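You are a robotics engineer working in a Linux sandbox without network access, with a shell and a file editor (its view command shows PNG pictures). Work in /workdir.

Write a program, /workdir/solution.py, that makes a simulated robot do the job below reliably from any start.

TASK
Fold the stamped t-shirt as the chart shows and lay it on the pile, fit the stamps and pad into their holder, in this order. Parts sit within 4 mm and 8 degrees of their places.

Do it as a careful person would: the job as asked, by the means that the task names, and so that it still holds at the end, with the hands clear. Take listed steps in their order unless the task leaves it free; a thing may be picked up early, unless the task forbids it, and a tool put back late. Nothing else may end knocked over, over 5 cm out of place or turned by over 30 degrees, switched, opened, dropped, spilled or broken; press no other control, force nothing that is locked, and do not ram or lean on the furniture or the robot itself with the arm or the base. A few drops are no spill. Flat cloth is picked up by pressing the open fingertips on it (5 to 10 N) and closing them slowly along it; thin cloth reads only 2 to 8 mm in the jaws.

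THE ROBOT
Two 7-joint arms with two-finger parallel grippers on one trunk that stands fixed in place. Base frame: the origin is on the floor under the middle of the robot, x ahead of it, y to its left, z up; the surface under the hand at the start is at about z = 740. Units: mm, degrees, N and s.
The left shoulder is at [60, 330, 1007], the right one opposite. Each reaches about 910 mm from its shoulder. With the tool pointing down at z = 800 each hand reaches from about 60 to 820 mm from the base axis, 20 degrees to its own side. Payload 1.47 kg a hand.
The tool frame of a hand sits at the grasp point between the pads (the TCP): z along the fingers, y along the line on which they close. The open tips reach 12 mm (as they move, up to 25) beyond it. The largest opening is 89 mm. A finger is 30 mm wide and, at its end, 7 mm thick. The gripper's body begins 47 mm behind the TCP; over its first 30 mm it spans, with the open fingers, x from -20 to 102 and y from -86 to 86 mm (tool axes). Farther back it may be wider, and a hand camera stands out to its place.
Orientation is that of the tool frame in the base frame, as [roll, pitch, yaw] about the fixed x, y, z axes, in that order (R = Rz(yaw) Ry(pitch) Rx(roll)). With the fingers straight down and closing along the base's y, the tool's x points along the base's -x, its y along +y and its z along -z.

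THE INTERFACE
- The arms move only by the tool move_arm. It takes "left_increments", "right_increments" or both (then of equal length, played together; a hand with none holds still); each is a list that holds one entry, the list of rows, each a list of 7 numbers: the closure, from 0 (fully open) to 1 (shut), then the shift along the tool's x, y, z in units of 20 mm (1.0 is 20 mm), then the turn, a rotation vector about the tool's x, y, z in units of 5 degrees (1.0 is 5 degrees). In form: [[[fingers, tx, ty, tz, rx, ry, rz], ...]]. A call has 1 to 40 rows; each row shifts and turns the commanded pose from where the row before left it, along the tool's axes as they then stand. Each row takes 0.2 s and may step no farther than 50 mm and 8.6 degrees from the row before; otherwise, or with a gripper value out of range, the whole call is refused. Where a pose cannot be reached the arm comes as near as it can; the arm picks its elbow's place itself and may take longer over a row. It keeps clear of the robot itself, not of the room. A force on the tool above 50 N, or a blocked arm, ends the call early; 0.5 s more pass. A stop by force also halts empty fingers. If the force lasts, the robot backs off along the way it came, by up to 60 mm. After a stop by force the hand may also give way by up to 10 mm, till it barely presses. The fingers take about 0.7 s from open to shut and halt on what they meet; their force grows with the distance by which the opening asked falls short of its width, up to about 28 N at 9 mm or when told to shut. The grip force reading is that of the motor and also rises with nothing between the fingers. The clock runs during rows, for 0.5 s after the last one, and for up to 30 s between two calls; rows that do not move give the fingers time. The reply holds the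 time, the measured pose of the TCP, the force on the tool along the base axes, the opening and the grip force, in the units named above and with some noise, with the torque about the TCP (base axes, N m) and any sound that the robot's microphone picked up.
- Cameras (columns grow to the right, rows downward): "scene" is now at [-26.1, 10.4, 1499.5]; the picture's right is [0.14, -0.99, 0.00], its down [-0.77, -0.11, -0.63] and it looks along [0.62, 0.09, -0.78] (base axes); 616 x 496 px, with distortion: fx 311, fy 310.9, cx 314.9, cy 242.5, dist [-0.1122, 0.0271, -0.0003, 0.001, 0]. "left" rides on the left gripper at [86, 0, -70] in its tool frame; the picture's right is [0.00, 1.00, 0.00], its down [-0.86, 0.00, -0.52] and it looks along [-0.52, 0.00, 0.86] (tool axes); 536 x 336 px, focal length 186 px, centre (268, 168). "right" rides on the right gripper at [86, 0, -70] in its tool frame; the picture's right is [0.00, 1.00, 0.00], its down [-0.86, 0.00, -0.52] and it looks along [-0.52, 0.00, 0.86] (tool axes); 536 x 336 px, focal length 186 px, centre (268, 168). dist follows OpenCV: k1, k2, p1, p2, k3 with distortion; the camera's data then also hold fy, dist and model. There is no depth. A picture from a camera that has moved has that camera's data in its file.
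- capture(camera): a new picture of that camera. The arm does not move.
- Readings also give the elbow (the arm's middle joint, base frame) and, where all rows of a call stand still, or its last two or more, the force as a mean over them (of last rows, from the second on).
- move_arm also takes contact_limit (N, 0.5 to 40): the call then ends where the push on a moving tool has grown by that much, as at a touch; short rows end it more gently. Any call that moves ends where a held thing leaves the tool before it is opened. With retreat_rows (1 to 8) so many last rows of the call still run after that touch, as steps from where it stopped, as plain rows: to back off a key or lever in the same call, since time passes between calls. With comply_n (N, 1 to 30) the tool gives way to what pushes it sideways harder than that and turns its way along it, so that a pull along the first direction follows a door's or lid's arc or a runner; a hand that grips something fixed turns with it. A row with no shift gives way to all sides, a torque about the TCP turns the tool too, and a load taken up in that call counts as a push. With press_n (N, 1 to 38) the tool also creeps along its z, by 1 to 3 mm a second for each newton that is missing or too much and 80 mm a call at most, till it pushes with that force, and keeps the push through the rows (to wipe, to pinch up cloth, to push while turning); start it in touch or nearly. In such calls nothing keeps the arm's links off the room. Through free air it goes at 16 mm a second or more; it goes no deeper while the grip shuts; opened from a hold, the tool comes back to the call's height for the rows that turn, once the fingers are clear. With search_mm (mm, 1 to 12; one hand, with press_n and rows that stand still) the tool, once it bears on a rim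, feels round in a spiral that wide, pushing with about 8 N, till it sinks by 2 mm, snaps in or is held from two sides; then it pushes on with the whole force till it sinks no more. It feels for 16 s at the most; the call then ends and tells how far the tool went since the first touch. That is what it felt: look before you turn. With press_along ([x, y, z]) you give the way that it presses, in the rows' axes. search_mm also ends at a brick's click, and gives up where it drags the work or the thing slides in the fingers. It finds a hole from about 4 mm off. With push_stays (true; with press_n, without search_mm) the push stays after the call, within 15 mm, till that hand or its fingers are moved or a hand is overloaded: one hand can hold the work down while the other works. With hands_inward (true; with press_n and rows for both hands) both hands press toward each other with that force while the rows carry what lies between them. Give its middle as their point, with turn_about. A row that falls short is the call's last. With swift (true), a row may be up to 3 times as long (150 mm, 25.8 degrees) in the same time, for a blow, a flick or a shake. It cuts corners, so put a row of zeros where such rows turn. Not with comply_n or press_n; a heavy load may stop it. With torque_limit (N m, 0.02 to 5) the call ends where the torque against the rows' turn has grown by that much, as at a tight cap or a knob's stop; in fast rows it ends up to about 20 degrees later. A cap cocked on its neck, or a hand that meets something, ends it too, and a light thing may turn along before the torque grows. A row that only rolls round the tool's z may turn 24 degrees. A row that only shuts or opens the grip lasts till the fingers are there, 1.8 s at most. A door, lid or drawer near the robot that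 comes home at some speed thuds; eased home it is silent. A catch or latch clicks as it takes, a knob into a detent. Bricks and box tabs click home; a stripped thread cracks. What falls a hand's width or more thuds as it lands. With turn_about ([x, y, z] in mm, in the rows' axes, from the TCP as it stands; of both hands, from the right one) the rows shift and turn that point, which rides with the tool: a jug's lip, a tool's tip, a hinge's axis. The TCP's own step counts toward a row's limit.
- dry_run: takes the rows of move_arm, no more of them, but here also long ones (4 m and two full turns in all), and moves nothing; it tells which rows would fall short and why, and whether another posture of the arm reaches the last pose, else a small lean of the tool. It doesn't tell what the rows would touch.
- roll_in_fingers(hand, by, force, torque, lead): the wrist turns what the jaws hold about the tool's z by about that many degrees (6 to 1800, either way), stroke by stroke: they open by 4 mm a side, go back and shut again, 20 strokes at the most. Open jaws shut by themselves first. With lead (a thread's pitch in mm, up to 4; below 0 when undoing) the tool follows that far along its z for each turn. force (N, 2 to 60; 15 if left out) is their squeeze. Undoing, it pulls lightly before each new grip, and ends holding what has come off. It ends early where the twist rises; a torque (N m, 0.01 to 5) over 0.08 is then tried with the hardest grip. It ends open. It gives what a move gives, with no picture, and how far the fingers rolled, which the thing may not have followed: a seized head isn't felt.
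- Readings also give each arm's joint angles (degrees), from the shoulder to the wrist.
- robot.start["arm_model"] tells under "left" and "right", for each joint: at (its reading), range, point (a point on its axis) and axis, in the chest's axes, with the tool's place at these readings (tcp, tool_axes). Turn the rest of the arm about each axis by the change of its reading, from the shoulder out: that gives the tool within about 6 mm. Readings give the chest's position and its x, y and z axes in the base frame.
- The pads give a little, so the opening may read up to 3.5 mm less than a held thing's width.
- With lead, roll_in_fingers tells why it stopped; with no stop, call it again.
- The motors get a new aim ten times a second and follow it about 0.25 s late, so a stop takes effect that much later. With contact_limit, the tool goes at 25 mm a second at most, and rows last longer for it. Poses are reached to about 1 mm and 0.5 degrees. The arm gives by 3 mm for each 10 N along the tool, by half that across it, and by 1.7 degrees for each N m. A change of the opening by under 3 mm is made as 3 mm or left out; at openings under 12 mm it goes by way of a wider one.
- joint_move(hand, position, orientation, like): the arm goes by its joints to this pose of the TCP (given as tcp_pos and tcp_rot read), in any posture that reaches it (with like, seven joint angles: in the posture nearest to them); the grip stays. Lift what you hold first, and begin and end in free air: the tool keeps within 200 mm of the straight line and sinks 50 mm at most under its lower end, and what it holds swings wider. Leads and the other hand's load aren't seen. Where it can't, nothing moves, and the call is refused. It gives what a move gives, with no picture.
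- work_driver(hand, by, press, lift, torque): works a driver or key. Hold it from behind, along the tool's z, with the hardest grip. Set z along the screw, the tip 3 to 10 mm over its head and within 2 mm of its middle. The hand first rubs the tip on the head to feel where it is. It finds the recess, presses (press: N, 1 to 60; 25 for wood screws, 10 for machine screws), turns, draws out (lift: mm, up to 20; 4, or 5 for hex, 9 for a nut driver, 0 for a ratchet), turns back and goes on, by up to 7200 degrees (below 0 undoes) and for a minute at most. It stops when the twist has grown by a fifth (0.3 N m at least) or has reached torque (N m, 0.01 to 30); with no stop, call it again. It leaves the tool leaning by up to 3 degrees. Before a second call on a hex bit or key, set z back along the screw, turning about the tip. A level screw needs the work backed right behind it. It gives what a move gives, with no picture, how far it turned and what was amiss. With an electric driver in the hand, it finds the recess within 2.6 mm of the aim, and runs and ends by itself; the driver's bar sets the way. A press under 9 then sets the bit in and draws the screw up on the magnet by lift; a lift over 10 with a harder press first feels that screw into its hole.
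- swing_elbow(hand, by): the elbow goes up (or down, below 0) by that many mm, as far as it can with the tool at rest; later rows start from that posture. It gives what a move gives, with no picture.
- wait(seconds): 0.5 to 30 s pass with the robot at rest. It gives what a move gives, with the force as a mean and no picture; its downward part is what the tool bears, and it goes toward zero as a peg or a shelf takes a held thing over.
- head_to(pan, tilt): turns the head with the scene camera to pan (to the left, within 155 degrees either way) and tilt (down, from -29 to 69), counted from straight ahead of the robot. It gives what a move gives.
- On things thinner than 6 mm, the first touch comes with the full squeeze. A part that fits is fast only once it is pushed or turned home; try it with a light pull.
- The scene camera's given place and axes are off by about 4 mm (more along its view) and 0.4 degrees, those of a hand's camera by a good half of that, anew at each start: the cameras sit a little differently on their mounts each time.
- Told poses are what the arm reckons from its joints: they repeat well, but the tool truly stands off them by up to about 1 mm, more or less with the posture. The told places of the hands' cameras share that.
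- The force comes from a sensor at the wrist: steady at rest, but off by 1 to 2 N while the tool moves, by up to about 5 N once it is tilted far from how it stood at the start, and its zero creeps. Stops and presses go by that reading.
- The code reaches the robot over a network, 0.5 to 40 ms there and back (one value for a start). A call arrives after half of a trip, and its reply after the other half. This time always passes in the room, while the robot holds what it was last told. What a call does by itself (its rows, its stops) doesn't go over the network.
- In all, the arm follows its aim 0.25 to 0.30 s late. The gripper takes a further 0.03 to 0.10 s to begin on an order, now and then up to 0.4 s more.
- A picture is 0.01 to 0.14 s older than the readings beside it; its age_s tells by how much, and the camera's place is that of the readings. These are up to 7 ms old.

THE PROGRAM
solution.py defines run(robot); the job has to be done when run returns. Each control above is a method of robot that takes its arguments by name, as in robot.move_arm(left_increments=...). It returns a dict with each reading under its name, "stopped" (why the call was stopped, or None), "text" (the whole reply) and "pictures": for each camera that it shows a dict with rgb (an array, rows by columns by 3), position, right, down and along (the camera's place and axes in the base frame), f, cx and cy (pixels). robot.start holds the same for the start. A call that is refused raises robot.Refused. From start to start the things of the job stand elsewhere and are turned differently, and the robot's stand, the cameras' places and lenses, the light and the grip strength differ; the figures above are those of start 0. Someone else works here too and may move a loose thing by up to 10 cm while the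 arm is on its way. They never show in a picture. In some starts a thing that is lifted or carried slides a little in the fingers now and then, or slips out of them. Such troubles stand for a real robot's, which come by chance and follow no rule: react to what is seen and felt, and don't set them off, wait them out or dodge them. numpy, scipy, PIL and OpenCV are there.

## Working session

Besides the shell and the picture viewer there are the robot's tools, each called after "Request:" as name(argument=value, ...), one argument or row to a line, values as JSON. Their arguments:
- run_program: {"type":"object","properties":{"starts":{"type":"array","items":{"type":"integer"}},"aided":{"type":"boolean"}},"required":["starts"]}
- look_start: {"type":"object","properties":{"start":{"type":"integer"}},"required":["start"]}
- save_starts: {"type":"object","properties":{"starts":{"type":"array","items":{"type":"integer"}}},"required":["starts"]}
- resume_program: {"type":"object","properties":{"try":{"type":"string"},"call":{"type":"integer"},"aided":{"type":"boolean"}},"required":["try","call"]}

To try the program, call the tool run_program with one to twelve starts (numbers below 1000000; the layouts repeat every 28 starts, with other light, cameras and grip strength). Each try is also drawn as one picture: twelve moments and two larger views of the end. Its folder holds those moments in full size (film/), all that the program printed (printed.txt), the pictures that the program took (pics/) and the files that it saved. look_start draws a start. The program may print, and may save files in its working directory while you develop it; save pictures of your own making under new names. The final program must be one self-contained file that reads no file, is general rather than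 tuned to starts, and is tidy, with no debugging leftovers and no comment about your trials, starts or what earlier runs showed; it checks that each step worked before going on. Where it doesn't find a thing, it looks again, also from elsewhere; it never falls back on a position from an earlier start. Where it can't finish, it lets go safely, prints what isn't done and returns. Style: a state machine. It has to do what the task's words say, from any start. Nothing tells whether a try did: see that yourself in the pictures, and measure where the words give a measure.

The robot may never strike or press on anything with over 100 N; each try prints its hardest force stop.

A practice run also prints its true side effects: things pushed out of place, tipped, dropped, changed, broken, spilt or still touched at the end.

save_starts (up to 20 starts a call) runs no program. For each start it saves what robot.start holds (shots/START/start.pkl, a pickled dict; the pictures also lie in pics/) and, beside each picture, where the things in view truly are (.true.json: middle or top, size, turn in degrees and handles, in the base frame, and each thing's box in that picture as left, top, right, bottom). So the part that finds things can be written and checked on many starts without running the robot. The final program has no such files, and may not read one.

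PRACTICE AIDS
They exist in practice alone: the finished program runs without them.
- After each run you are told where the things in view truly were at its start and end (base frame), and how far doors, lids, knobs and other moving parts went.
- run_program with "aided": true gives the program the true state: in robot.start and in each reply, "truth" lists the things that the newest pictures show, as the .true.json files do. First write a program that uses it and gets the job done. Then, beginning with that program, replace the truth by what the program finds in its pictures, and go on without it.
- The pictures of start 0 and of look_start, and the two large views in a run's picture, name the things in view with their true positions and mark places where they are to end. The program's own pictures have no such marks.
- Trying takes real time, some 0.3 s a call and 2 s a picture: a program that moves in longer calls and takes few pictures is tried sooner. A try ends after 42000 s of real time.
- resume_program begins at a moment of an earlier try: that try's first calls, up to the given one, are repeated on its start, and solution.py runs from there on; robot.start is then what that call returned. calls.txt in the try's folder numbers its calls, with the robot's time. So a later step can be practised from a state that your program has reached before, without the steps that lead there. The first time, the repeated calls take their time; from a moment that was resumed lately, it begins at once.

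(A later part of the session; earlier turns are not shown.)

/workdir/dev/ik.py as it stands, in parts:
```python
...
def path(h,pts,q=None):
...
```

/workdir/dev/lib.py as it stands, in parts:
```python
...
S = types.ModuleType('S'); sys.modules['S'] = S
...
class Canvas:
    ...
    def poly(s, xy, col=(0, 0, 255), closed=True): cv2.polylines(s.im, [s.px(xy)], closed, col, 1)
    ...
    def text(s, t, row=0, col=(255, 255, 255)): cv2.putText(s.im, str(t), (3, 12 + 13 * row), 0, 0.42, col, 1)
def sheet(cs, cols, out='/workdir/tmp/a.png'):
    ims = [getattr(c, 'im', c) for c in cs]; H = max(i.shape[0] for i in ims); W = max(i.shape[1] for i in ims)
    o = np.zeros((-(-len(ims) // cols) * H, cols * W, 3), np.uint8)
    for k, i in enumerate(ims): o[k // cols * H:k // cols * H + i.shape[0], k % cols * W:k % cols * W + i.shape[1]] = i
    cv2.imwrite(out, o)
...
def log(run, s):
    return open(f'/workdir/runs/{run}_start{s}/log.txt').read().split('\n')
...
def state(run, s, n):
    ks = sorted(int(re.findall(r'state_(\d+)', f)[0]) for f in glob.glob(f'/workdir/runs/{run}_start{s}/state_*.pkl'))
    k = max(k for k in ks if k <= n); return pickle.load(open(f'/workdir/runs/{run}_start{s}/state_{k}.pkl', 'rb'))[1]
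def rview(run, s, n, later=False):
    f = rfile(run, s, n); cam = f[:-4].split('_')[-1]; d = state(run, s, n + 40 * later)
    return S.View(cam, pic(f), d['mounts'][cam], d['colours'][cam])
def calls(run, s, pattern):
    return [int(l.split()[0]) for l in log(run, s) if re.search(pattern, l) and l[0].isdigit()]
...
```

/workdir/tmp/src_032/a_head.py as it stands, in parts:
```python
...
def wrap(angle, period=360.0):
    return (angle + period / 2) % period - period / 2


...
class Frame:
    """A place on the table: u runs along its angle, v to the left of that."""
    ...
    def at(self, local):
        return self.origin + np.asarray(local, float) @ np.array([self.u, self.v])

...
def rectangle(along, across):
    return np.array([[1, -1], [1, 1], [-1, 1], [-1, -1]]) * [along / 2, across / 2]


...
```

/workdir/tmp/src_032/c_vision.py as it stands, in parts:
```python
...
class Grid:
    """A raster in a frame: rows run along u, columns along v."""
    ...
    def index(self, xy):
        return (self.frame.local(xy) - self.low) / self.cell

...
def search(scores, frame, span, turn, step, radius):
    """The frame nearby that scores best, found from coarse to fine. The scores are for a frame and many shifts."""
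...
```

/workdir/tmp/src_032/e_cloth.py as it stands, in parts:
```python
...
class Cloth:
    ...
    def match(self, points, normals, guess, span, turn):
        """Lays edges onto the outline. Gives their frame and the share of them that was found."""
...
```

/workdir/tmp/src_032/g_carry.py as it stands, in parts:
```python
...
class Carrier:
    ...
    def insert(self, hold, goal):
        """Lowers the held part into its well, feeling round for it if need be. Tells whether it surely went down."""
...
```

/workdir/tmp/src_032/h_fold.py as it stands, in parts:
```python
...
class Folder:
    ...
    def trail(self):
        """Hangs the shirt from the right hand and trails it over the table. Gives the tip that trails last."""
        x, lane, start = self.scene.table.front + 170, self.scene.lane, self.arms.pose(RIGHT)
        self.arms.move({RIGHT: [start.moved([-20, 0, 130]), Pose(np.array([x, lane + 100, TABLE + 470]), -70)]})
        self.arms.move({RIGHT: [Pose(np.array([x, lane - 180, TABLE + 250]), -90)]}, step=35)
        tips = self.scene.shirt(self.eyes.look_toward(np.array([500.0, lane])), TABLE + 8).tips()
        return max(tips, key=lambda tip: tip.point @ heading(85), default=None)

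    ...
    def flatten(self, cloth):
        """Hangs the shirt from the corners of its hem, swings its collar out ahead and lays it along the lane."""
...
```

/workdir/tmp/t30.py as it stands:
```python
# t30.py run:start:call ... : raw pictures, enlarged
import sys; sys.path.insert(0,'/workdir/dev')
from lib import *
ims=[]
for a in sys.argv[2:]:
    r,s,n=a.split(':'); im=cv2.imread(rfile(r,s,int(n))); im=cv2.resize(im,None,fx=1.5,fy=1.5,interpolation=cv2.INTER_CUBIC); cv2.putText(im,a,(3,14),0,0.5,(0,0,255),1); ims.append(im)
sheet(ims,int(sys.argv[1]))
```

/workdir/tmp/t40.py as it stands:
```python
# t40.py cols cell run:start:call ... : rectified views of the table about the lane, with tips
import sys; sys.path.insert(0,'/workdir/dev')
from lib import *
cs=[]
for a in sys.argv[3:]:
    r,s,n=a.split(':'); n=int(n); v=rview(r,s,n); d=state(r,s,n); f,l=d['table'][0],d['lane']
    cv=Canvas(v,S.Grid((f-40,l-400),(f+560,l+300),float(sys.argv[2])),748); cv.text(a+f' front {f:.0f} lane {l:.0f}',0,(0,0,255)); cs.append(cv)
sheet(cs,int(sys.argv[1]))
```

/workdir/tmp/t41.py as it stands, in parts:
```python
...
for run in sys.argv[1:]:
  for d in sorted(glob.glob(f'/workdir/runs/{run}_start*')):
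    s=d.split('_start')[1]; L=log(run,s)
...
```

```bash
cd /workdir && F() { sed -E 's/ R[0-9]+//; s/ F\[[-01], [-01], [-01]\]//g' | cut -c1-${1:-200}; }
for a in 031_start508 024_start452 032_start550; do echo $a; awk '/== OPEN_OUT/{f=1} /== FOLD_SIDES/{f=0} f' runs/$a/log.txt | F 150 | grep "==\|!!\|PIC\| hem\|pinch<.* 13 t" | head -24; done
python3 - <<'E'
import sys,os; sys.path.insert(0,'/workdir/dev')
from lib import *
a=[]
for pat in ('look_toward<trail.* PIC','overview<flatten.* PIC'):
  for r,s in (('031',508),('024',452),('031',511),('032',537),('032',546),('032',550)):
    a.append(f"{r}:{s}:{calls(r,s,pat)[0]}")
os.system('python3 /workdir/tmp/t40.py 6 2.6 '+' '.join(a))
E
```

```text
031_start508
== OPEN_OUT call 113 t 207
115 look_toward<overview<pinch_sleeve<open_out PIC scene
117 close_view<look_closely<pinch_sleeve<open_out PIC right
120 pinch<pinch_sleeve<open_out<open_out 13 t227 r[693, -660, 769] j[4, -3, 160] o8.9 F[0, 2, 7] 
125 look_toward<trail<open_out<open_out PIC scene
128 pinch<open_out<open_out 13 t249 l[511, -7, 768] j[34, -29, -34] o4.1 F[-1, -1, 6] 
== FLATTEN call 132 t 259
134 look_toward<overview<flatten PIC scene
  .. hem None
== OPEN_OUT call 134 t 264
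135 look_toward<overview<pinch_sleeve<open_out PIC scene
137 close_view<look_closely<pinch_sleeve<open_out PIC right
140 pinch<pinch_sleeve<open_out<open_out 13 t274 r[702, -302, 764] j[36, -35, -114] o5.5 F[-1, -2, 8] 
143 look_toward<trail<open_out<open_out PIC scene
146 pinch<open_out<open_out 13 t290 l[490, -63, 768] j[34, -30, -29] o3.3 F[-2, 0, 8] 
== FLATTEN call 150 t 300
152 look_toward<overview<flatten PIC scene
  .. hem (464.6,-108.9,3.8)
153 travel<pinch<flatten<flatten 13 t307 l[461, 20, 836] j[43, -21, -34] o40.3 r[483, -241, 839] j[46, -7, -77] o40.3 
155 pinch<flatten<flatten 13 t312 l[482, 23, 767] j[36, -30, -30] o3.3 F[-2, -1, 7] r[500, -240, 766] j[37, -25, -64] o2.2 F[-2, 0, 8] 
== FLATTEN call 160 t 325
162 look_toward<overview<flatten PIC scene
  .. hem (299.9,-94.4,0.7)
024_start452
== OPEN_OUT call 152 t 271
154 look_toward<overview<pinch_sleeve<open_out PIC scene [[622, -595, 741], [580, -543, 741], [554, -510, 745], [679, -654, 741]] neck [587, -477, 741
156 close_view<look_closely<pinch_sleeve<open_out PIC right [[622, -595, 741], [580, -543, 741], [554, -510, 745], [679, -654, 741]] neck [587, -477, 
157 travel<pinch<pinch_sleeve<open_out 13 t283 r[694, -656, 839] j[-15, 14, 147] o44.8 
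159 pinch<pinch_sleeve<open_out<open_out 13 t289 r[696, -656, 769] j[-11, 12, 147] o6.8 F[0, 1, 7] 
164 look_toward<trail<open_out<open_out PIC scene [[414, -213, 742], [528, 5, 742], [467, -37, 741], [464, -249, 985]] neck [460, -243, 772] top 1010.
167 pinch<open_out<open_out 13 t314 l[527, -2, 768] j[30, -27, -37] o8.0 F[-1, 0, 7] 
== FLATTEN call 171 t 325
173 look_toward<overview<flatten PIC scene [[514, -75, 755], [691, 120, 742], [392, 9, 745], [689, -272, 755]] neck [492, -232, 742] top 781.0
  .. hem None
== OPEN_OUT call 173 t 329
174 look_toward<overview<pinch_sleeve<open_out PIC scene [[514, -75, 755], [691, 120, 742], [392, 9, 745], [689, -272, 755]] neck [492, -232, 742] top
176 close_view<look_closely<pinch_sleeve<open_out PIC right [[514, -75, 755], [691, 120, 742], [392, 9, 745], [689, -272, 755]] neck [492, -232, 742] 
179 pinch<pinch_sleeve<open_out<open_out 13 t345 r[697, -279, 769] j[22, -21, -131] o8.0 F[1, 1, 7] 
182 look_toward<trail<open_out<open_out PIC scene [[530, -125, 770], [540, -66, 752], [411, 1, 741], [466, -255, 995]] neck [425, -232, 810] top 1018.
183 travel<pinch<open_out<open_out 13 t355 l[404, -3, 833] j[42, -16, -34] o44.8 
185 pinch<open_out<open_out 13 t366 l[408, -4, 768] j[35, -26, -27] o8.0 F[2, 0, 7] 
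== FLATTEN call 189 t 375
191 look_toward<overview<flatten PIC scene [[426, -276, 743], [410, 36, 751], [696, 123, 755], [707, -287, 757]] neck [602, -113, 746] top 775.0
  .. hem (412.0,-120.6,2.8)
192 travel<pinch<flatten<flatten 13 t383 l[413, 16, 837] j[44, -15, -35] o39.6 r[428, -256, 834] j[24, 3, -84] o39.6 
194 pinch<flatten<flatten 13 t388 l[429, 14, 767] j[36, -27, -28] o2.8 F[-2, -1, 8] r[448, -254, 767] j[22, -9, -75] o3.6 F[-2, -1, 7] 
== FLATTEN call 199 t 402
201 look_toward<overview<flatten PIC scene [[295, -237, 742], [297, 70, 750], [605, 114, 746], [609, -251, 750]] neck [717, -96, 742] top 775.0
032_start550
== OPEN_OUT call 191 t 263
195 look_toward<overview<pinch_sleeve<open_out PIC scene
197 close_view<look_closely<pinch_sleeve<open_out PIC right
200 pinch<pinch_sleeve<open_out<open_out 13 t287 r[666, -225, 768] j[62, -60, -111] o8.4 F[-1, 2, 7] 
203 look_toward<trail<open_out<open_out PIC scene
204 travel<pinch<open_out<open_out 13 t298 l[472, 54, 832] j[45, -22, -40] o44.8 
206 pinch<open_out<open_out 13 t303 l[471, 51, 768] j[40, -31, -34] o3.6 F[0, -1, 6] 
== FLATTEN call 210 t 313
213 look_toward<overview<flatten PIC scene
  .. hem None
== OPEN_OUT call 213 t 320
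214 look_toward<overview<pinch_sleeve<open_out PIC scene
216 close_view<look_closely<pinch_sleeve<open_out PIC right
219 pinch<pinch_sleeve<open_out<open_out 13 t330 r[664, -258, 769] j[35, -32, -119] o7.3 F[0, 1, 7] 
222 look_toward<trail<open_out<open_out PIC scene
223 travel<pinch<open_out<open_out 13 t340 l[395, 29, 836] j[56, -16, -36] o44.8 F[0, -1, -1] 
225 pinch<open_out<open_out 13 t345 l[399, 30, 768] j[44, -31, -26] o3.9 F[2, 0, 6] 
== FLATTEN call 229 t 355
231 look_toward<overview<flatten PIC scene
  .. hem (388.9,-81.1,1.8)
232 travel<pinch<flatten<flatten 13 t362 l[396, 58, 836] j[56, -10, -42] o40.3 r[407, -218, 836] j[45, 11, -82] o39.5 
234 pinch<flatten<flatten 13 t366 l[412, 57, 767] j[43, -29, -30] o2.8 F[-2, 0, 6] r[426, -217, 767] j[42, -16, -63] o3.1 F[-2, 1, 7] 
== FLATTEN call 239 t 379
241 look_toward<overview<flatten PIC scene
```

View /workdir/tmp/a.png

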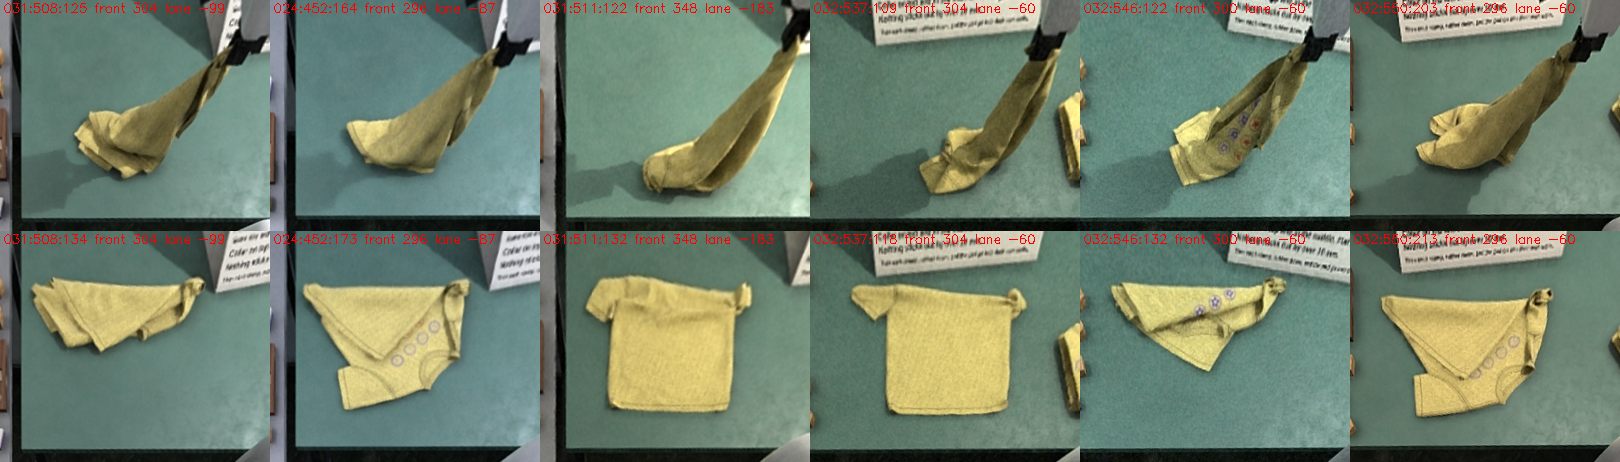

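```bash
cd /workdir && F() { sed -E 's/ R[0-9]+//; s/ F\[[-01], [-01], [-01]\]//g' | cut -c1-${1:-200}; }
awk '/== FETCH_PILE/{f=1} f' runs/032_start549/log.txt | F 210 | grep -v "head_to\|let_go\|stack<stack\|<stack" | head -80
```

```text
== FETCH_PILE call 144 t 296
145 travel<rest<close_view<sight_pile 16 t300 l[172, 731, 904] j[-9, -1, 113] o29.9 
146 travel<close_view<sight_pile<fetch_pile 10 t304 r[646, -656, 1031] j[16, -11, 94] o88.9 F[-1, 0, 0] 
147 close_view<sight_pile<fetch_pile PIC right
  .. sight_pile pile(700.8,-680.5,8.6)
148 travel<draw<fetch_pile 8 t306 r[699, -680, 806] j[26, -26, 10] o88.9 F[-1, 0, 0] 
149 touch_down<draw<fetch_pile 7 t308 r[699, -679, 795] j[25, -26, 10] o88.9 F[-1, 0, 1] STOP stopped in row 5 (right hand): the force on the tool changed by as much as was asked; the 
150 draw<fetch_pile 40 t316 r[483, -386, 788] j[61, -33, -90] o89.6 F[0, -2, 8] 
151 draw<fetch_pile 11 t319 r[474, -277, 788] j[68, -41, -112] o89.6 F[-2, -3, 9] 
152 lift_off<draw<fetch_pile 4 t321 r[474, -275, 845] j[87, -31, -118] o88.9 F[-1, 0, 1] 
153 travel<rest 10 t324 r[167, -729, 903] j[103, -36, -92] o88.9 
154 rest joint_move t327 r[168, -729, 904] j[-2, 0, -120] o88.9 F[-1, 0, 0] 
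== FETCH_PILE call 154 t 327
155 travel<close_view<sight_pile<fetch_pile 11 t331 r[472, -274, 1038] j[35, 9, -98] o88.9 F[-1, 0, 1] 
156 close_view<sight_pile<fetch_pile PIC right
  .. sight_pile pile(465.2,-269.3,-174.4)
== STACK call 156 t 331
  .. centred (683.5,-61.3,-1.0)
  .. packet ('(674.8,-61.2,-1.0)', [202, 188])
  .. find_print (array([-0.6,  1.9]), np.float64(-3.2))
  .. find_print (array([-0.6,  2.2]), np.float64(-3.0))
== INSPECT call 169 t 355
170 travel<rest<close_view<sight_stack 17 t359 l[172, 730, 903] j[-11, -1, 121] o43.9 
171 travel<close_view<sight_stack<inspect 6 t361 r[465, -273, 1038] j[4, 1, 83] o88.9 
172 close_view<sight_stack<inspect PIC right
== RETURN_PILE call 172 t 361
173 travel<close_view<sight_pile<return_pile 3 t362 r[466, -271, 1039] j[5, 1, 83] o88.9 F[-1, 0, 1] 
174 close_view<sight_pile<return_pile PIC right
  .. sight_pile pile(465.2,-269.3,-174.4)
175 travel<shove<return_pile 20 t367 l[452, -131, 831] j[50, -34, -16] o88.9 r[477, -408, 828] j[-9, 18, 57] o88.9 F[-1, 0, 1] 
176 shove<return_pile 3 t368 l[449, -134, 769] j[44, -38, -14] o90.0 F[-5, 2, 17] r[480, -408, 759] j[-7, 24, 50] o88.9 
177 shove<return_pile 16 t372 l[369, -233, 760] j[20, -37, 70] o85.7 F[2, 8, 17] r[568, -302, 759] j[3, 3, 18] o88.9 
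178 shove<return_pile 6 t374 l[335, -224, 818] j[22, -33, 70] o88.9 r[597, -312, 828] j[2, 3, 18] o88.9 F[-1, 0, 1] 
  .. shove ([('left', 270, 180, 12), ('right', 450, 0, 12)], '(465.2,-269.3,-174.4)', '(465.2,-269.3,-108.0)')
== RETURN_PILE call 178 t 374
179 rest<close_view<sight_pile<return_pile 3 t376 l[336, -95, 817] j[23, -30, 65] o88.9 
180 travel<rest<close_view<sight_pile 15 t381 l[171, 731, 904] j[-36, -5, 43] o88.9 
181 rest<close_view<sight_pile<return_pile joint_move t383 l[171, 731, 904] j[-3, 0, 39] o88.9 
182 travel<close_view<sight_pile<return_pile 6 t385 r[469, -270, 1039] j[5, 1, 19] o88.9 F[-1, 0, 1] 
183 close_view<sight_pile<return_pile PIC right
  .. sight_pile pile(457.9,-286.0,250.4)
184 travel<shove<return_pile 17 t390 l[510, -138, 829] j[47, -30, -50] o88.9 r[405, -436, 829] j[-5, 18, 73] o88.9 F[0, 0, 2] 
185 shove<return_pile 3 t391 l[510, -138, 773] j[45, -34, -49] o88.9 F[0, 1, -2] r[404, -434, 774] j[-5, 25, 67] o89.3 F[-2, 0, 5] STOP stopped in row 3 (right hand): the force on the tool passed its limit at 5
!! TROUBLE stopped in row 3 (right hand): the force on the tool passed its limit at 50 N (the readings are from after the stop); the commanded pose is now the measured one
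== RETURN_PILE call 187 t 394
188 travel<rest<close_view<sight_pile 16 t398 l[172, 731, 906] j[7, 0, -63] o59.8 
189 travel<close_view<sight_pile<return_pile 6 t400 r[459, -289, 1038] j[11, 3, 87] o88.9 
190 close_view<sight_pile<return_pile PIC right
  .. sight_pile pile(460.3,-284.6,-109.5)
191 travel<shove<return_pile 17 t404 l[514, -133, 831] j[51, -20, -60] o88.6 r[407, -435, 829] j[-32, 14, -103] o88.9 
192 shove<return_pile 3 t405 l[513, -132, 774] j[48, -22, -61] o88.6 F[0, 0, -1] r[407, -434, 775] j[-32, 29, -116] o89.3 F[-1, -1, 3] STOP stopped in row 3 (right hand): the force on the tool passed its limit 
!! TROUBLE stopped in row 3 (right hand): the force on the tool passed its limit at 50 N (the readings are from after the stop); the commanded pose is now the measured one
== RETURN_PILE call 194 t 408
195 travel<rest<close_view<sight_pile 16 t412 l[172, 732, 904] j[7, 1, -63] o59.8 
196 travel<close_view<sight_pile<return_pile 6 t415 r[460, -283, 1039] j[-11, -3, -83] o88.9 
197 close_view<sight_pile<return_pile PIC right
  .. sight_pile pile(458.9,-287.8,-109.7)
198 travel<shove<return_pile 17 t420 l[511, -150, 830] j[48, -28, -52] o88.6 r[404, -439, 830] j[-15, 34, 54] o88.9 
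199 shove<return_pile 3 t421 l[507, -150, 774] j[45, -30, -52] o88.6 F[0, 0, -2] r[405, -439, 777] j[-14, 44, 45] o89.3 F[-1, 0, 3] STOP stopped in row 3 (right hand): the force on the tool passed its limit at 
!! TROUBLE stopped in row 3 (right hand): the force on the tool passed its limit at 50 N (the readings are from after the stop); the commanded pose is now the measured one
== RETURN_PILE call 201 t 425
202 travel<rest<close_view<sight_pile 16 t428 l[172, 731, 908] j[5, 0, -62] o59.8 
203 travel<close_view<sight_pile<return_pile 6 t430 r[460, -290, 1039] j[9, 2, 88] o88.9 
204 close_view<sight_pile<return_pile PIC right
  .. sight_pile pile(460.6,-284.5,-109.5)
205 travel<shove<return_pile 17 t435 l[510, -149, 830] j[46, -36, -45] o88.9 r[408, -438, 830] j[-45, 32, -124] o88.9 
206 shove<return_pile 3 t436 l[509, -148, 771] j[43, -38, -45] o88.6 F[0, 0, -1] r[407, -436, 777] j[-43, 48, -138] o89.3 F[-1, -1, 3] STOP stopped in row 3 (right hand): the force on the tool passed its limit 
!! TROUBLE stopped in row 3 (right hand): the force on the tool passed its limit at 50 N (the readings are from after the stop); the commanded pose is now the measured one
== RETURN_PILE call 208 t 440
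209 travel<rest<close_view<sight_pile 16 t444 l[169, 730, 904] j[5, 1, -63] o59.8 F[0, -1, -1] 
210 travel<close_view<sight_pile<return_pile 6 t446 r[460, -282, 1039] j[-12, -4, -82] o88.9 F[-1, 0, 1] 
211 close_view<sight_pile<return_pile PIC right
  .. sight_pile pile(458.4,-287.8,-110.3)
212 travel<shove<return_pile 15 t449 r[403, -437, 829] j[-8, 18, 74] o88.9 
213 shove<return_pile 3 t451 r[404, -435, 775] j[-7, 26, 67] o88.9 F[0, 0, 3] STOP stopped in row 3 (right hand): the force on the tool passed its limit at 50 N (the reading
!! TROUBLE stopped in row 3 (right hand): the force on the tool passed its limit at 50 N (the readings are from after the stop); the commanded pose is now the measured one
== RETURN_PILE call 215 t 454
216 travel<close_view<sight_pile<return_pile 6 t456 r[459, -292, 1039] j[9, 3, 87] o88.9 F[-1, 0, 1] 
217 close_view<sight_pile<return_pile PIC right
  .. sight_pile pile(460.1,-284.5,-109.8)
```

```bash
cd /workdir && cat > tmp/t42.py <<'E'
# t42.py cols run:start:call ... : rectified views about the pile as the program then saw it
import sys; sys.path.insert(0,'/workdir/dev')
from lib import *
cs=[]
for a in sys.argv[2:]:
    r,s,n=a.split(':'); n=int(n); v=rview(r,s,n); L=log(r,s); i=[k for k,l in enumerate(L) if l.startswith(f'{n} ')][0]
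    l=[l for l in L[i:] if '.. sight_pile' in l][0]; x,y,t=eval(l[l.index('('):]); f=S.Frame(np.array([x,y]),t)
    cv=Canvas(v,S.Grid((-170,-170),(170,170),1.0,f),765); cv.poly(f.at(S.rectangle(229,189)),(255,0,0)); cv.text(a,0,(0,0,255)); cs.append(cv)
sheet(cs,int(sys.argv[1]))
E
python3 tmp/t42.py 4 032:549:147 032:549:156 032:549:174 032:549:183 032:549:190 032:549:197 032:549:204 032:549:217
```

```text
(no output)
```

View /workdir/tmp/a.png

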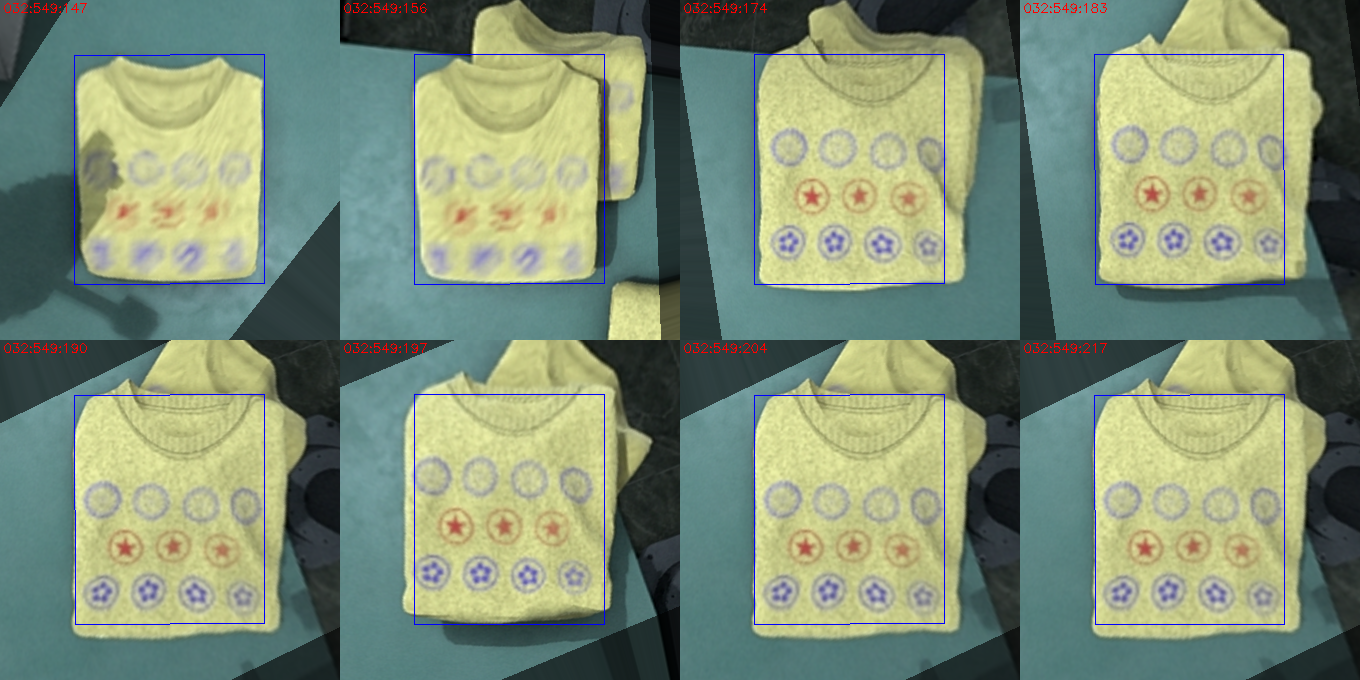

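```bash
cd /workdir && grep "sight_pile\|survey_pile.* PIC" runs/032_start549/log.txt | grep "PIC\|\.\. " | head -5 | cut -c1-120; python3 - <<'E'
import sys; sys.path.insert(0,'/workdir/dev')
from lib import *
print(state('032',549,60)['pile'])
for run in ('024','031','032'):
  for d in sorted(glob.glob(f'/workdir/runs/{run}_start*')):
    s=d.split('_start')[1]; L=log(run,s)
    for i,l in enumerate(L):
        if re.match(r'\d+ lift_off<draw',l) and not re.match(r'\d+ lift_off<draw',L[i+1]):
            p=json.loads(re.search(r' r(\[.*?\])',l)[1]); m=[x for x in L[i:] if '.. sight_pile' in x][0]; x,y,t=eval(m[m.index('('):])
            m0=[x for x in L[:i] if '.. sight_pile' in x][-1]; x0,y0,t0=eval(m0[m0.index('('):])
            print(s,f'from {x0:.0f},{y0:.0f},{S.wrap(t0):.0f} to {x:.0f},{y:.0f},{S.wrap(t):.0f} off {x-p[0]:.0f},{y-p[1]:.0f}',end=' | ')
  print()
E
ls runs/032_start549/film; python3 tmp/t30.py 2 032:549:147 032:549:156
```

```text
9 close_view<survey_pile<survey<survey PIC right
11 close_view<survey_pile<survey<survey PIC right
147 close_view<sight_pile<fetch_pile PIC right
  .. sight_pile pile(700.8,-680.5,8.6)
156 close_view<sight_pile<fetch_pile PIC right
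('pile', array([ 700.77964866, -680.53669132]), np.float64(8.84927089559046), 740.0)
452 from 483,-964,-5 to 437,-312,175 off -3,-2 | 456 from 537,-526,-26 to 446,-222,175 off 5,-3 | 457 from 522,-554,30 to 443,-278,-175 off 1,0 | 460 from 448,-541,14 to 443,-212,-178 off 2,2 | 463 from 476,-536,33 to 445,-220,-178 off 5,6 | 467 from 491,-640,-2 to 455,-217,-124 off 2,-3 | 467 from 455,-217,-124 to 459,-211,178 off 4,3 | 468 from 380,-402,27 to 441,-188,-176 off 3,-1 | 470 from 502,-541,10 to 440,-262,-178 off -1,2 | 471 from 590,-522,-9 to 434,-285,179 off -6,-2 | 474 from 445,-602,9 to 445,-219,-179 off 5,-2 | 475 from 697,-817,11 to 463,-279,-174 off -5,2 | 488 from 449,-541,14 to 445,-207,-180 off 4,-0 | 
504 from 533,-400,-21 to 463,-201,177 off -0,1 | 505 from 482,-475,16 to 440,-209,-177 off 0,5 | 507 from 577,-650,15 to 515,-223,-175 off 3,-1 | 508 from 484,-963,-5 to 436,-319,175 off -2,3 | 511 from 523,-940,-23 to 457,-389,174 off -10,5 | 512 from 534,-524,-26 to 437,-210,175 off -2,-0 | 516 from 448,-543,14 to 446,-227,-180 off 5,-3 | 519 from 480,-536,33 to 446,-216,-176 off 6,-3 | 523 from 490,-640,-1 to 457,-216,-122 off -1,-5 | 523 from 457,-216,-122 to 459,-208,178 off -1,2 | 525 from 415,-534,-20 to 440,-182,176 off 1,-2 | 527 from 590,-523,-9 to 439,-274,178 off -0,-2 | 
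534 from 623,-529,5 to 477,-287,-143 off 7,-4 | 534 from 477,-287,-143 to 472,-281,179 off 2,3 | 537 from 502,-507,10 to 440,-274,-178 off -1,3 | 538 from 653,-552,-25 to 466,-280,179 off -2,-9 | 541 from 523,-557,30 to 442,-274,-175 off 2,-2 | 542 from 536,-654,-27 to 438,-279,175 off -2,-3 | 543 from 618,-448,5 to 454,-280,-130 off -5,-6 | 543 from 454,-280,-130 to 458,-275,177 off -0,-0 | 548 from 501,-572,12 to 439,-216,179 off -1,-2 | 549 from 701,-680,9 to 465,-269,-174 off -9,6 | 550 from 526,-562,29 to 439,-264,-176 off 0,8 | 554 from 503,-542,10 to 439,-263,-179 off -0,7 | 
00_0s.png
01_32s.png
02_63s.png
03_103s.png
04_130s.png
05_177s.png
06_217s.png
07_266s.png
08_304s.png
09_393s.png
10_463s.png
11_492s.png
```

View /workdir/tmp/a.png

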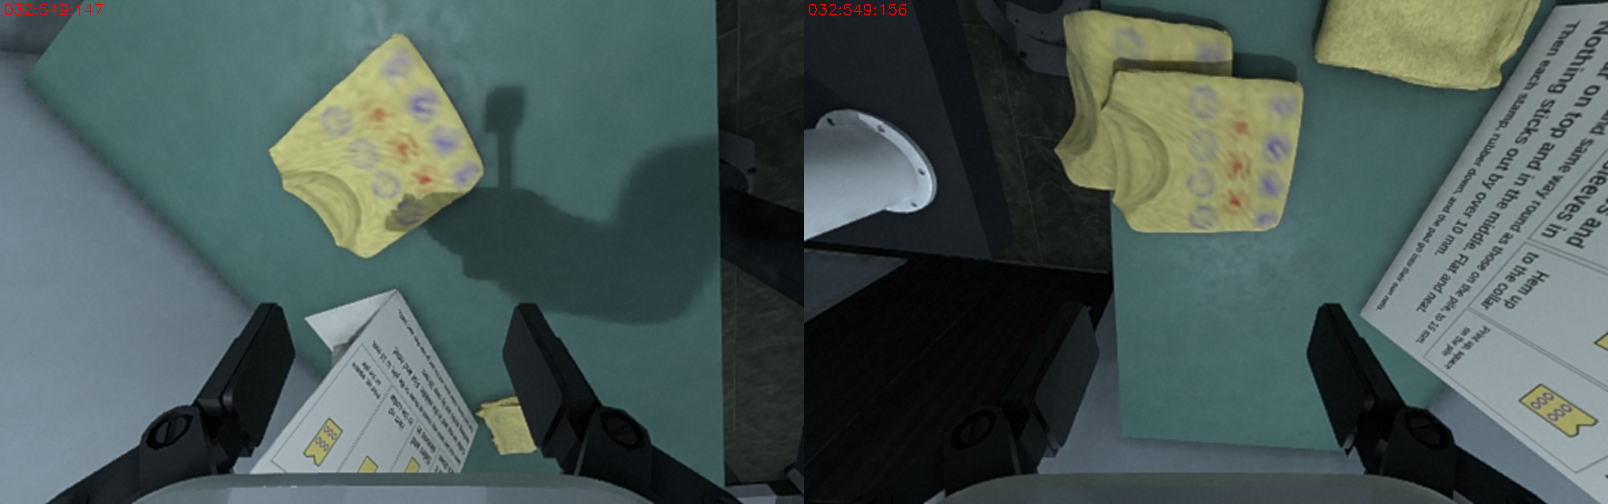

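```bash
cd /workdir && for d in runs/031_start* runs/032_start*; do echo -n "${d##*start}: "; grep -A3 "travel<draw<fetch" $d/log.txt | head -4 | grep -v "lift_off" | sed -E 's/^[0-9]+ ([a-z_]+)[^ ]* ([0-9]+) t([0-9]+) R[0-9]+ r(\[[^]]*\]) j\[[^]]*\] o[0-9.]+ (F\[[^]]*\])( STOP stopped in (row [0-9]+))?.*/\2r t\3 \4 \5 \7;/' | tr '\n' ' '; echo; done | cut -c1-220; grep -n "^15[01]\|^149" runs/032_start549/calls.txt | cut -c1-300
```

```text
504: 9r t326 [532, -401, 805] F[0, 0, 0] ; 7r t328 [532, -401, 794] F[0, 0, 0] row 5; 40r t336 [465, -203, 789] F[0, -4, 8] ; 1r t337 [465, -203, 789] F[0, -3, 8] ; 
505: 8r t316 [484, -475, 808] F[0, 0, 0] ; 7r t318 [484, -475, 794] F[0, 0, 0] row 6; 40r t327 [442, -232, 788] F[0, -4, 8] ; 2r t328 [442, -216, 787] F[-1, -5, 9] ; 
507: 8r t325 [577, -652, 807] F[0, 0, 0] ; 7r t327 [578, -652, 794] F[0, 0, 0] row 6; 40r t335 [516, -272, 788] F[0, -3, 9] ; 4r t337 [514, -223, 788] F[0, -4, 9] ; 
508: 17r t397 [482, -960, 811] F[1, 0, 2] ; 7r t399 [482, -959, 796] F[1, 0, 0] row 5; 40r t408 [443, -443, 787] F[2, -4, 8] ; 9r t410 [441, -323, 788] F[0, -4, 9] ; 
511: 11r t354 [516, -940, 811] F[0, 0, 2] ; 7r t356 [515, -939, 797] F[0, 0, 0] row 4; 40r t364 [470, -459, 788] F[1, -2, 8] ; 5r t366 [468, -397, 788] F[0, -3, 8] ; 
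512: 10r t244 [534, -524, 807] F[0, 0, 0] ; 7r t246 [534, -524, 793] F[0, 0, 0] row 6; 40r t255 [442, -229, 788] F[-1, -5, 8] ; 2r t256 [441, -212, 788] F[-1, -4, 8] ; 
516: 8r t316 [450, -543, 806] F[0, 0, 0] ; 7r t318 [449, -543, 793] F[0, 0, 0] row 6; 40r t326 [443, -242, 788] F[-1, -5, 10] ; 2r t327 [443, -225, 788] F[0, -5, 9] ; 
519: 7r t285 [480, -538, 807] F[0, -1, 0] ; 7r t287 [479, -538, 794] F[0, 0, 0] row 6; 39r t295 [442, -216, 788] F[0, -5, 9] ; 
523: 8r t332 [491, -641, 806] F[0, 0, 0] ; 7r t334 [491, -642, 793] F[0, 0, 0] row 5; 37r t342 [458, -212, 788] F[-1, -2, 8] ; 
524: 
525: 11r t251 [416, -533, 806] F[0, 0, 0] ; 7r t253 [415, -533, 793] F[0, 0, 0] row 6; 40r t262 [437, -231, 788] F[-1, -3, 8] ; 4r t263 [441, -182, 788] F[-1, -4, 8] ; 
527: 10r t276 [591, -524, 808] F[0, 0, 1] ; 7r t278 [591, -525, 793] F[0, 0, 0] row 5; 40r t287 [445, -336, 788] F[0, -1, 7] ; 7r t289 [440, -274, 787] F[0, -3, 9] ; 
534: 8r t310 [625, -529, 808] F[0, 0, 0] ; 7r t312 [625, -529, 792] F[0, 0, 0] row 6; 40r t320 [476, -319, 787] F[0, -5, 8] ; 3r t321 [473, -285, 787] F[0, -4, 8] ; 
537: 7r t292 [502, -508, 806] F[0, 0, 0] ; 7r t294 [502, -508, 793] F[0, 0, 1] row 6; 40r t302 [443, -313, 788] F[0, -4, 8] ; 3r t303 [442, -280, 788] F[0, -5, 8] ; 
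538: 9r t304 [654, -553, 806] F[0, 0, 0] ; 7r t306 [654, -553, 794] F[0, 0, 0] row 5; 40r t314 [475, -334, 789] F[-1, -2, 8] ; 6r t316 [468, -273, 789] F[-1, -3, 9] ; 
541: 8r t278 [524, -556, 806] F[0, 0, 0] ; 7r t280 [524, -556, 793] F[0, 0, 0] row 5; 40r t288 [441, -274, 788] F[0, -4, 8] ; 1r t289 [441, -274, 788] F[0, -4, 8] ; 
542: 10r t297 [538, -654, 805] F[0, 0, 0] ; 7r t299 [538, -654, 793] F[0, 0, 0] row 6; 40r t307 [444, -312, 788] F[-1, -4, 7] ; 3r t309 [443, -279, 788] F[-1, -5, 9] ; 
543: 7r t272 [618, -447, 804] F[0, 0, -1] ; 7r t273 [619, -448, 792] F[0, 0, 0] row 5; 40r t282 [463, -294, 787] F[1, -4, 8] ; 2r t282 [461, -278, 787] F[0, -5, 8] ; 
545: 
546: 
548: 8r t273 [500, -572, 805] F[0, -1, 0] ; 7r t274 [501, -572, 793] F[0, 0, 1] row 6; 40r t283 [442, -265, 788] F[0, -2, 8] ; 4r t284 [441, -216, 788] F[0, -5, 8] ; 
549: 8r t306 [699, -680, 806] F[-1, 0, 0] ; 7r t308 [699, -679, 795] F[-1, 0, 1] row 5; 40r t316 [483, -386, 788] F[0, -2, 8] ; 11r t319 [474, -277, 788] F[-2, -3, 9] ; 
550: 7r t455 [526, -562, 805] F[0, 0, 0] ; 7r t457 [526, -562, 792] F[-1, 0, 0] row 5; 40r t466 [442, -274, 787] F[0, -5, 9] ; 1r t466 [442, -274, 787] F[-1, -5, 9] ; 
554: 8r t294 [503, -542, 807] F[0, 0, 0] ; 7r t295 [503, -542, 794] F[-1, 0, 0] row 6; 40r t304 [441, -304, 788] F[-1, -4, 9] ; 3r t305 [440, -272, 787] F[-2, -4, 9] ; 
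149:149 307.9 s move_arm
150:150 316.4 s move_arm
151:151 319.2 s move_arm
```

```bash
cd /workdir && cat src/g_carry.py
```

```text
# ---------------------------------------------------------------- carrying rigid things

GRIP_HEIGHT, RIM_HEIGHT = 11.0, 9.3
CARRY_HEIGHT = 9.0
NUDGES = [radius * heading(angle) for radius, first in ((1.6, 0), (2.6, 45), (3.6, 0)) for angle in range(first, 360, 90)]
SHUT_TIPS = raised(rectangle(30, 14), 0)
FINGER_FOOT = np.array([(x, y) for x in (-15, 0, 15) for y in (0, 11)])


@dataclass(frozen=True)
class Hold:
    """How a hand holds a thing: the closing line in the thing's frame, and the lean about that line."""
    hand: str
    closing: float
    width: float
    middle: tuple
    lean: float

    def pose(self, item, opening=None):
        yaw = item.frame.angle + self.closing - 90
        height = item.foot + (RIM_HEIGHT if item.shape is HOLDER else GRIP_HEIGHT)
        height += 15 * abs(math.sin(math.radians(self.lean)))
        tips = Pose(raised(item.frame.at(self.middle), height), yaw, self.lean * heading(yaw), opening)
        return replace(tips, point=tips.at((0, 0, tips_short(self.width))))

    def fingers(self, item):
        frame = item.frame.shifted(self.middle, self.closing - 90)
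        return frame.at(np.vstack([(FINGER_FOOT + [0, self.width / 2]) * [1, side] for side in (1, -1)]))


class Carrier:
    """Picks up stamps, pad and holder and sets them down."""

    def __init__(self, arms, eyes, scene):
        self.arms, self.eyes, self.scene = arms, eyes, scene

    def finger_room(self, hold, item):
        return min((gap_to(outline, hold.fingers(item)) for outline in self.scene.obstacles(item)), default=20)

    def cost(self, hold, item):
        pose = hold.pose(item)
        gap = self.finger_room(hold, item) if self.scene.table.allows(hold.hand, pose) else 0
        if gap < 0.5:
            return math.inf
        gap = gap if self.scene.heap is None else min(gap, gap_to(self.scene.heap, hold.fingers(item)))
        return 2 * max(12 - gap, 0) + 0.4 * abs(hold.lean) + 0.1 * max(240 - span(hold.hand, pose.point), 0)

    def plan(self, item, goal, period):
        """The best hold for bringing a thing to a goal that may be turned by steps of a period, or None."""
        goals = [replace(goal, frame=goal.frame.shifted((0, 0), turn)) for turn in range(0, 360, period)]
        best = (math.inf, None)
        for lean, hand, (closing, width, middle), flip in itertools.product(
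                (0, -8, 8, -16, 16, -24), HANDS, item.shape.grips, (0, 180)):
            hold = Hold(hand, closing + flip, width, middle, lean)
            cost = self.cost(hold, item) if 0.8 * abs(lean) < best[0] else math.inf
            for turned in goals if cost < best[0] else ():
                roll = abs(twist(hand, hold.pose(item)) - twist(hand, hold.pose(turned)))
                total = cost + self.cost(hold, turned) + 0.01 * roll
                if total < best[0]:
                    best = (total, (hold, turned))
        return best[1]

    def free_places(self, item, barred=np.False_):
        """Free places for a thing, on the green table before the one beside it, and the nearest first."""
        scene = self.scene
        green = ROOM.depth(ROOM.fill(scene.table.outline)) > 8
        free = (green & scene.table.bare(ROOM) | scene.table.spare) & ~barred
        taken = scene.obstacles(replace(item, foot=TABLE)) + [scene.pile.outline]
        taken += [] if scene.heap is None else [scene.heap]
        for outline in taken + ([] if item.shape is HOLDER else [scene.home(scene.holder).outline]):
            free &= ~ROOM.fill(outline, 28)
        depth, spots = ROOM.depth(free), ROOM.xy[::4, ::4].reshape(-1, 2)
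        places = []
        for angle in (0, 90) if item.shape is HOLDER else (item.frame.angle,):
            rim = Frame(np.zeros(2), angle).at(np.vstack([edge_samples(item.shape.outline, 20)[0], item.shape.outline]))
            places += [Item(item.shape, Frame(spot, angle))
                       for spot in spots[ROOM.read(depth, spots[:, None] + rim).min(axis=1) > 4]]
        return sorted(places, key=lambda place: length(place.top - item.top) + 400 * (place.top[1] > scene.table.left))

    def carry_to_any(self, item, places):
        """Carries a thing to the first of some places for which there is a hold. Tells whether there was one."""
        for place in places[::3][:30]:
            plan = self.plan(item, place, 180 if item.shape is HOLDER else 90)
            if plan:
                self.carry(item, *plan)
                return True
        return False

    def set_aside(self, item, barred):
        """Carries a thing out of a barred area, if it can to a place from which one hand can bring it where it belongs."""
        home = self.scene.home(self.scene.holder).frame.shifted(item.shape.well or (0, 0))
        places = self.free_places(item, barred)
        for ends, reach in (((item.frame, home), 725), ((item.frame, home), 770), ((item.frame,), 770)):
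            hands = [hand for hand in HANDS if all(span(hand, end.origin) < 770 for end in ends)]
            if self.carry_to_any(item, [place for place in places if any(span(hand, place.top) < reach for hand in hands)]):
                return
        self.relay(item)

    def relay(self, item):
        """Carries a thing to a place where either hand can take it anew."""
        if not self.carry_to_any(item, [place for place in self.free_places(item) if length(place.top - item.top) > 100
                                        and all(span(hand, place.top) < 700 for hand in HANDS)]):
            raise Trouble(f'there is no free place for the {item.shape.name}')

    def bring(self, item, goal):
        """Carries a thing to its goal, or else to a place from which it can be brought there."""
        plan = self.plan(item, goal, item.shape.period)
        if plan:
            self.carry(item, *plan)
        else:
            self.relay(item)

    @staticmethod
    def hover(hold, item, opening=None):
        """The pose from which the hand's camera sees a thing or a well."""
        pose = hold.pose(item, opening)
        return replace(pose, point=pose.at((-45, 0, -150 if item.shape is HOLDER else -60)))

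    def sight(self, hand, item):
        """Finds a thing in the hand's picture, about where it was."""
        view, scene = self.eyes.look(hand), self.scene
        if item.shape is HOLDER:
            seen, score = fit(view, item, 14, 5)
            if score > 0.3:
                return scene.update(seen)
        for label in labels_near(view, item.frame.origin, item.foot, 20)[:1] if item.shape is not HOLDER else ():
            seen, score = identify(view, label, [shape for shape in PARTS if shape not in scene.fitted], item.foot)[0]
            if is_part(seen, score + 0.1 * (seen.shape is item.shape)) and scene.update(seen).shape is item.shape:
                turn = wrap(seen.frame.angle - item.frame.angle, item.shape.period) * (item.shape is not ROUND)
                return scene.update(replace(seen, frame=Frame(seen.frame.origin, item.frame.angle + turn)))
        scene.lose(item.shape, item.frame.origin)
        raise Trouble(f'the {item.shape.name} is not where it was')

    def approach(self, hold, item, opening):
        arms, hand = self.arms, hold.hand
        arms.rest(OTHER[hand])
        if not self.eyes.trued(hand) and item.foot == TABLE:
            with contextlib.suppress(Trouble):
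                self.scene.true_camera(item, hand=hand)
        arms.travel({hand: self.hover(hold, item, opening)})
        seen = self.sight(hand, item)
        if not seen.frame.near(item.frame, 15, 15):
            raise Trouble(f'the {item.shape.name} has been moved')
        return seen

    def check_grip(self, hold, item):
        if not -4.5 < self.arms.opening(hold.hand) - hold.width < 2.5:
            raise Trouble(f'the {item.shape.name} is not squarely in the fingers')

    def carry(self, item, hold, goal):
        arms, scene, hand = self.arms, self.scene, hold.hand
        spare = np.clip(self.finger_room(hold, item), 3.5, 6.5 if item.shape is HOLDER else 9)
        opening = min(hold.width + 2 * spare, FULL_OPENING)
        item = self.approach(hold, item, opening)
        if item.shape is HOLDER:
            scene.homes.setdefault(HOLDER, item)
        try:
            pose = hold.pose(item, opening)
            arms.move({hand: [pose.lifted(45), pose.lifted(22), pose.lifted(22)]})
            arms.move({hand: [pose]}, contact_limit=8)
            arms.grip(hand, 0)
            self.check_grip(hold, item)
            self.skim(hold, item, hold.pose(goal), 45 if goal.foot > TABLE else 0)
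            down = self.insert(hold, goal) if goal.foot > TABLE else self.lower(hand, hold.pose(goal), CARRY_HEIGHT) < 2.5
            arms.grip(hand, min(hold.width + 8, FULL_OPENING))
            arms.lift_off(hand, 35)
        except Trouble:
            scene.lose(item.shape, arms.pose(hand).point[:2])
            raise
        if goal.foot > TABLE and down:
            scene.fitted.add(item.shape)
            scene.update(scene.well(item.shape))
        else:
            arms.move({hand: [self.hover(hold, goal, FULL_OPENING)]})
            self.sight(hand, goal if goal.foot == TABLE else replace(goal, foot=goal.foot + WELL_DEPTH / 2))

    def skim(self, hold, item, goal, short=0):
        """Carries a thing to above a goal, or so far short of it that the camera sees the goal.

        The thing stays just clear of the table and of what stands on it, so that it cannot fall far.
        """
        hand, relief, held = hold.hand, self.scene.relief(item), hold.pose(item)
        level = held.point[2] - item.foot + TABLE
        hull = cv2.convexHull(np.float32(np.vstack([item.outline, hold.fingers(item)])))[:, 0]
        hull = Frame(held.point[:2], held.yaw).local(hull)
        corners = self.arms.way_to(hand, goal.moved(raised(short * heading(goal.yaw), level - goal.point[2])), level)[:-1]
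        poses = corners[:1]
        for last, following in zip(corners, corners[1:]):
            count = 1 + int(max(length(following.point - last.point) / 28, abs(following.yaw - last.yaw) / 7))
            poses += [Arms.between(hand, last, following, (k + 1) / count, True) for k in range(count)]
        heights = [relief[ROOM.fill(Frame(pose.point[:2], pose.yaw).at(hull))].max() for pose in poses]
        self.arms.move({hand: [Pose(raised(pose.point[:2], level + height + CARRY_HEIGHT), pose.yaw, hold.lean * heading(pose.yaw))
                               for pose, height in zip(poses, ndimage.maximum_filter1d(heights, 3))]}, step=36)
        self.check_grip(hold, item)

    def lower(self, hand, pose, start):
        """Lowers the held thing from a height until it stands. Tells by how much the hand stayed above the pose."""
        self.arms.move({hand: [pose.lifted(start)] * 2}, step=20)
        self.arms.follow({hand: [pose.lifted(-5)]}, step=4, contact_limit=3.5)
        if self.arms.opening(hand) < 15:
            raise Trouble('the held thing slipped out')
        return self.arms.pose(hand).point[2] - pose.point[2]

    def insert(self, hold, goal):
        """Lowers the held part into its well, feeling round for it if need be. Tells whether it surely went down."""
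        scene, hand = self.scene, hold.hand
        holder, score = fit(self.eyes.look(hand), scene.holder, 4, 2, scene.fitted, 0.2)
        if score > 0.3:
            turn = goal.frame.angle - scene.holder.frame.angle
            goal = replace(goal, frame=scene.update(holder).frame.shifted(goal.shape.well, turn))
        pose = hold.pose(goal)
        self.skim(hold, goal, pose)
        first = short = self.lower(hand, pose, WELL_DEPTH + 12)
        for nudge in [*NUDGES, np.zeros(2)]:
            if short < max(first - 6, WELL_DEPTH - 3):
                break
            self.arms.move({hand: [self.arms.pose(hand).lifted(2.5)]})
            short = self.lower(hand, pose.moved(pose.axes[:, :2] @ nudge * [1, 1, 0]), first + 2.5)
        return short < 2.5

    def feel_seat(self, item):
        """Touches a part that lies on the holder, to learn how high it stands. Tells whether it is in its well."""
        arms, well = self.arms, self.scene.well(item.shape)
        hand = min(HANDS, key=lambda hand: length(item.top - SHOULDER[hand]))
        poses = [stretched(hand, Pose(item.top, azimuth(hand, item.top) + 180 + turn, opening=0))
                 for turn in sorted(range(-160, 161, 40), key=abs)]
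        arms.rest(OTHER[hand])
        arms.travel({hand: max(poses, key=lambda pose: self.scene.table.allows(hand, pose.lifted(-14))).lifted(18)})
        touched = arms.touch_down(hand, 32, 3)
        foot = arms.pose(hand).at(SHUT_TIPS)[:, 2].min() - item.shape.height
        arms.move({hand: [arms.pose(hand).lifted(30), arms.pose(hand).lifted(40, opening=FULL_OPENING)]}, step=15)
        if not touched:
            self.scene.lose(item.shape, item.frame.origin)
            raise Trouble(f'the {item.shape.name} is not where it was')
        self.scene.update(replace(item, foot=foot))
        return foot < well.foot + 2.5 and length(item.frame.origin - well.frame.origin) < 6
```

```bash
cd /workdir && F() { sed -E 's/ R[0-9]+//; s/ F\[[-01], [-01], [-01]\]//g; s/ j\[[^]]*\]//g' | cut -c1-${1:-200}; }
awk '/== RETURN_HOLDER/{f=1} f' runs/032_start537/log.txt | F 130 | grep "==\|!!\|\.\. \(plan\|lower\|feel\|name\|insert\)" | tr '\n' ';' | sed 's/== /\n/g' | cut -c1-330
```

```text
RETURN_HOLDER call 212 t 409;  .. plan ('holder(404.3,406.2,270.3)', 'holder(526.3,109.9,151.8)', 'left', 90, 0);  .. lower -0.0;
RETURN_HOLDER call 226 t 430;
FIT call 226 t 430;  .. plan ('square(459.6,257.7,1.8)', 'square(511.7,81.6,331.8)', 'left', 180.0, 0);  .. lower -0.5;
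FIT call 240 t 449;  .. plan ('round(678.5,296.9,-19.8)', 'round(563.3,54.3,331.7)', 'left', 60.0, 0);  .. lower -0.3;
FIT call 254 t 471;!! TROUBLE the round stamp is not in its well;
FIT call 258 t 476;  .. plan ('ink(537.3,384.9,-80.4)', 'ink(477.6,135.8,331.9)', 'left', 270.0, 0);  .. lower 9.8;  .. lower 0.5;
FIT call 313 t 552;  .. name_part round(565.1,53.8,22.0);  .. plan ('oblong(741.3,268.4,-15.7)', 'oblong(539.7,133.0,331.5)', 'left', 0.0, 0);  .. lower -0.6;
FIT call 335 t 584;  .. plan ('hexagon(373.6,249.7,10.4)', 'hexagon(592.1,106.3,331.8)', 'right', 0.0, 0);  .. lower 0.1;
FIT call 350 t 609;  .. feel_seat ('round stamp', True, np.float64(747.8));
FIT call 356 t 622;!! TROUBLE the oblong stamp is not in its well;
FIT call 360 t 627;
FIT call 398 t 673;
FIT call 434 t 722;
FIT call 473 t 771;
FIT call 509 t 816;
FIT call 543 t 860;
FIT call 581 t 909;
END t 913.3 real 6328;
```

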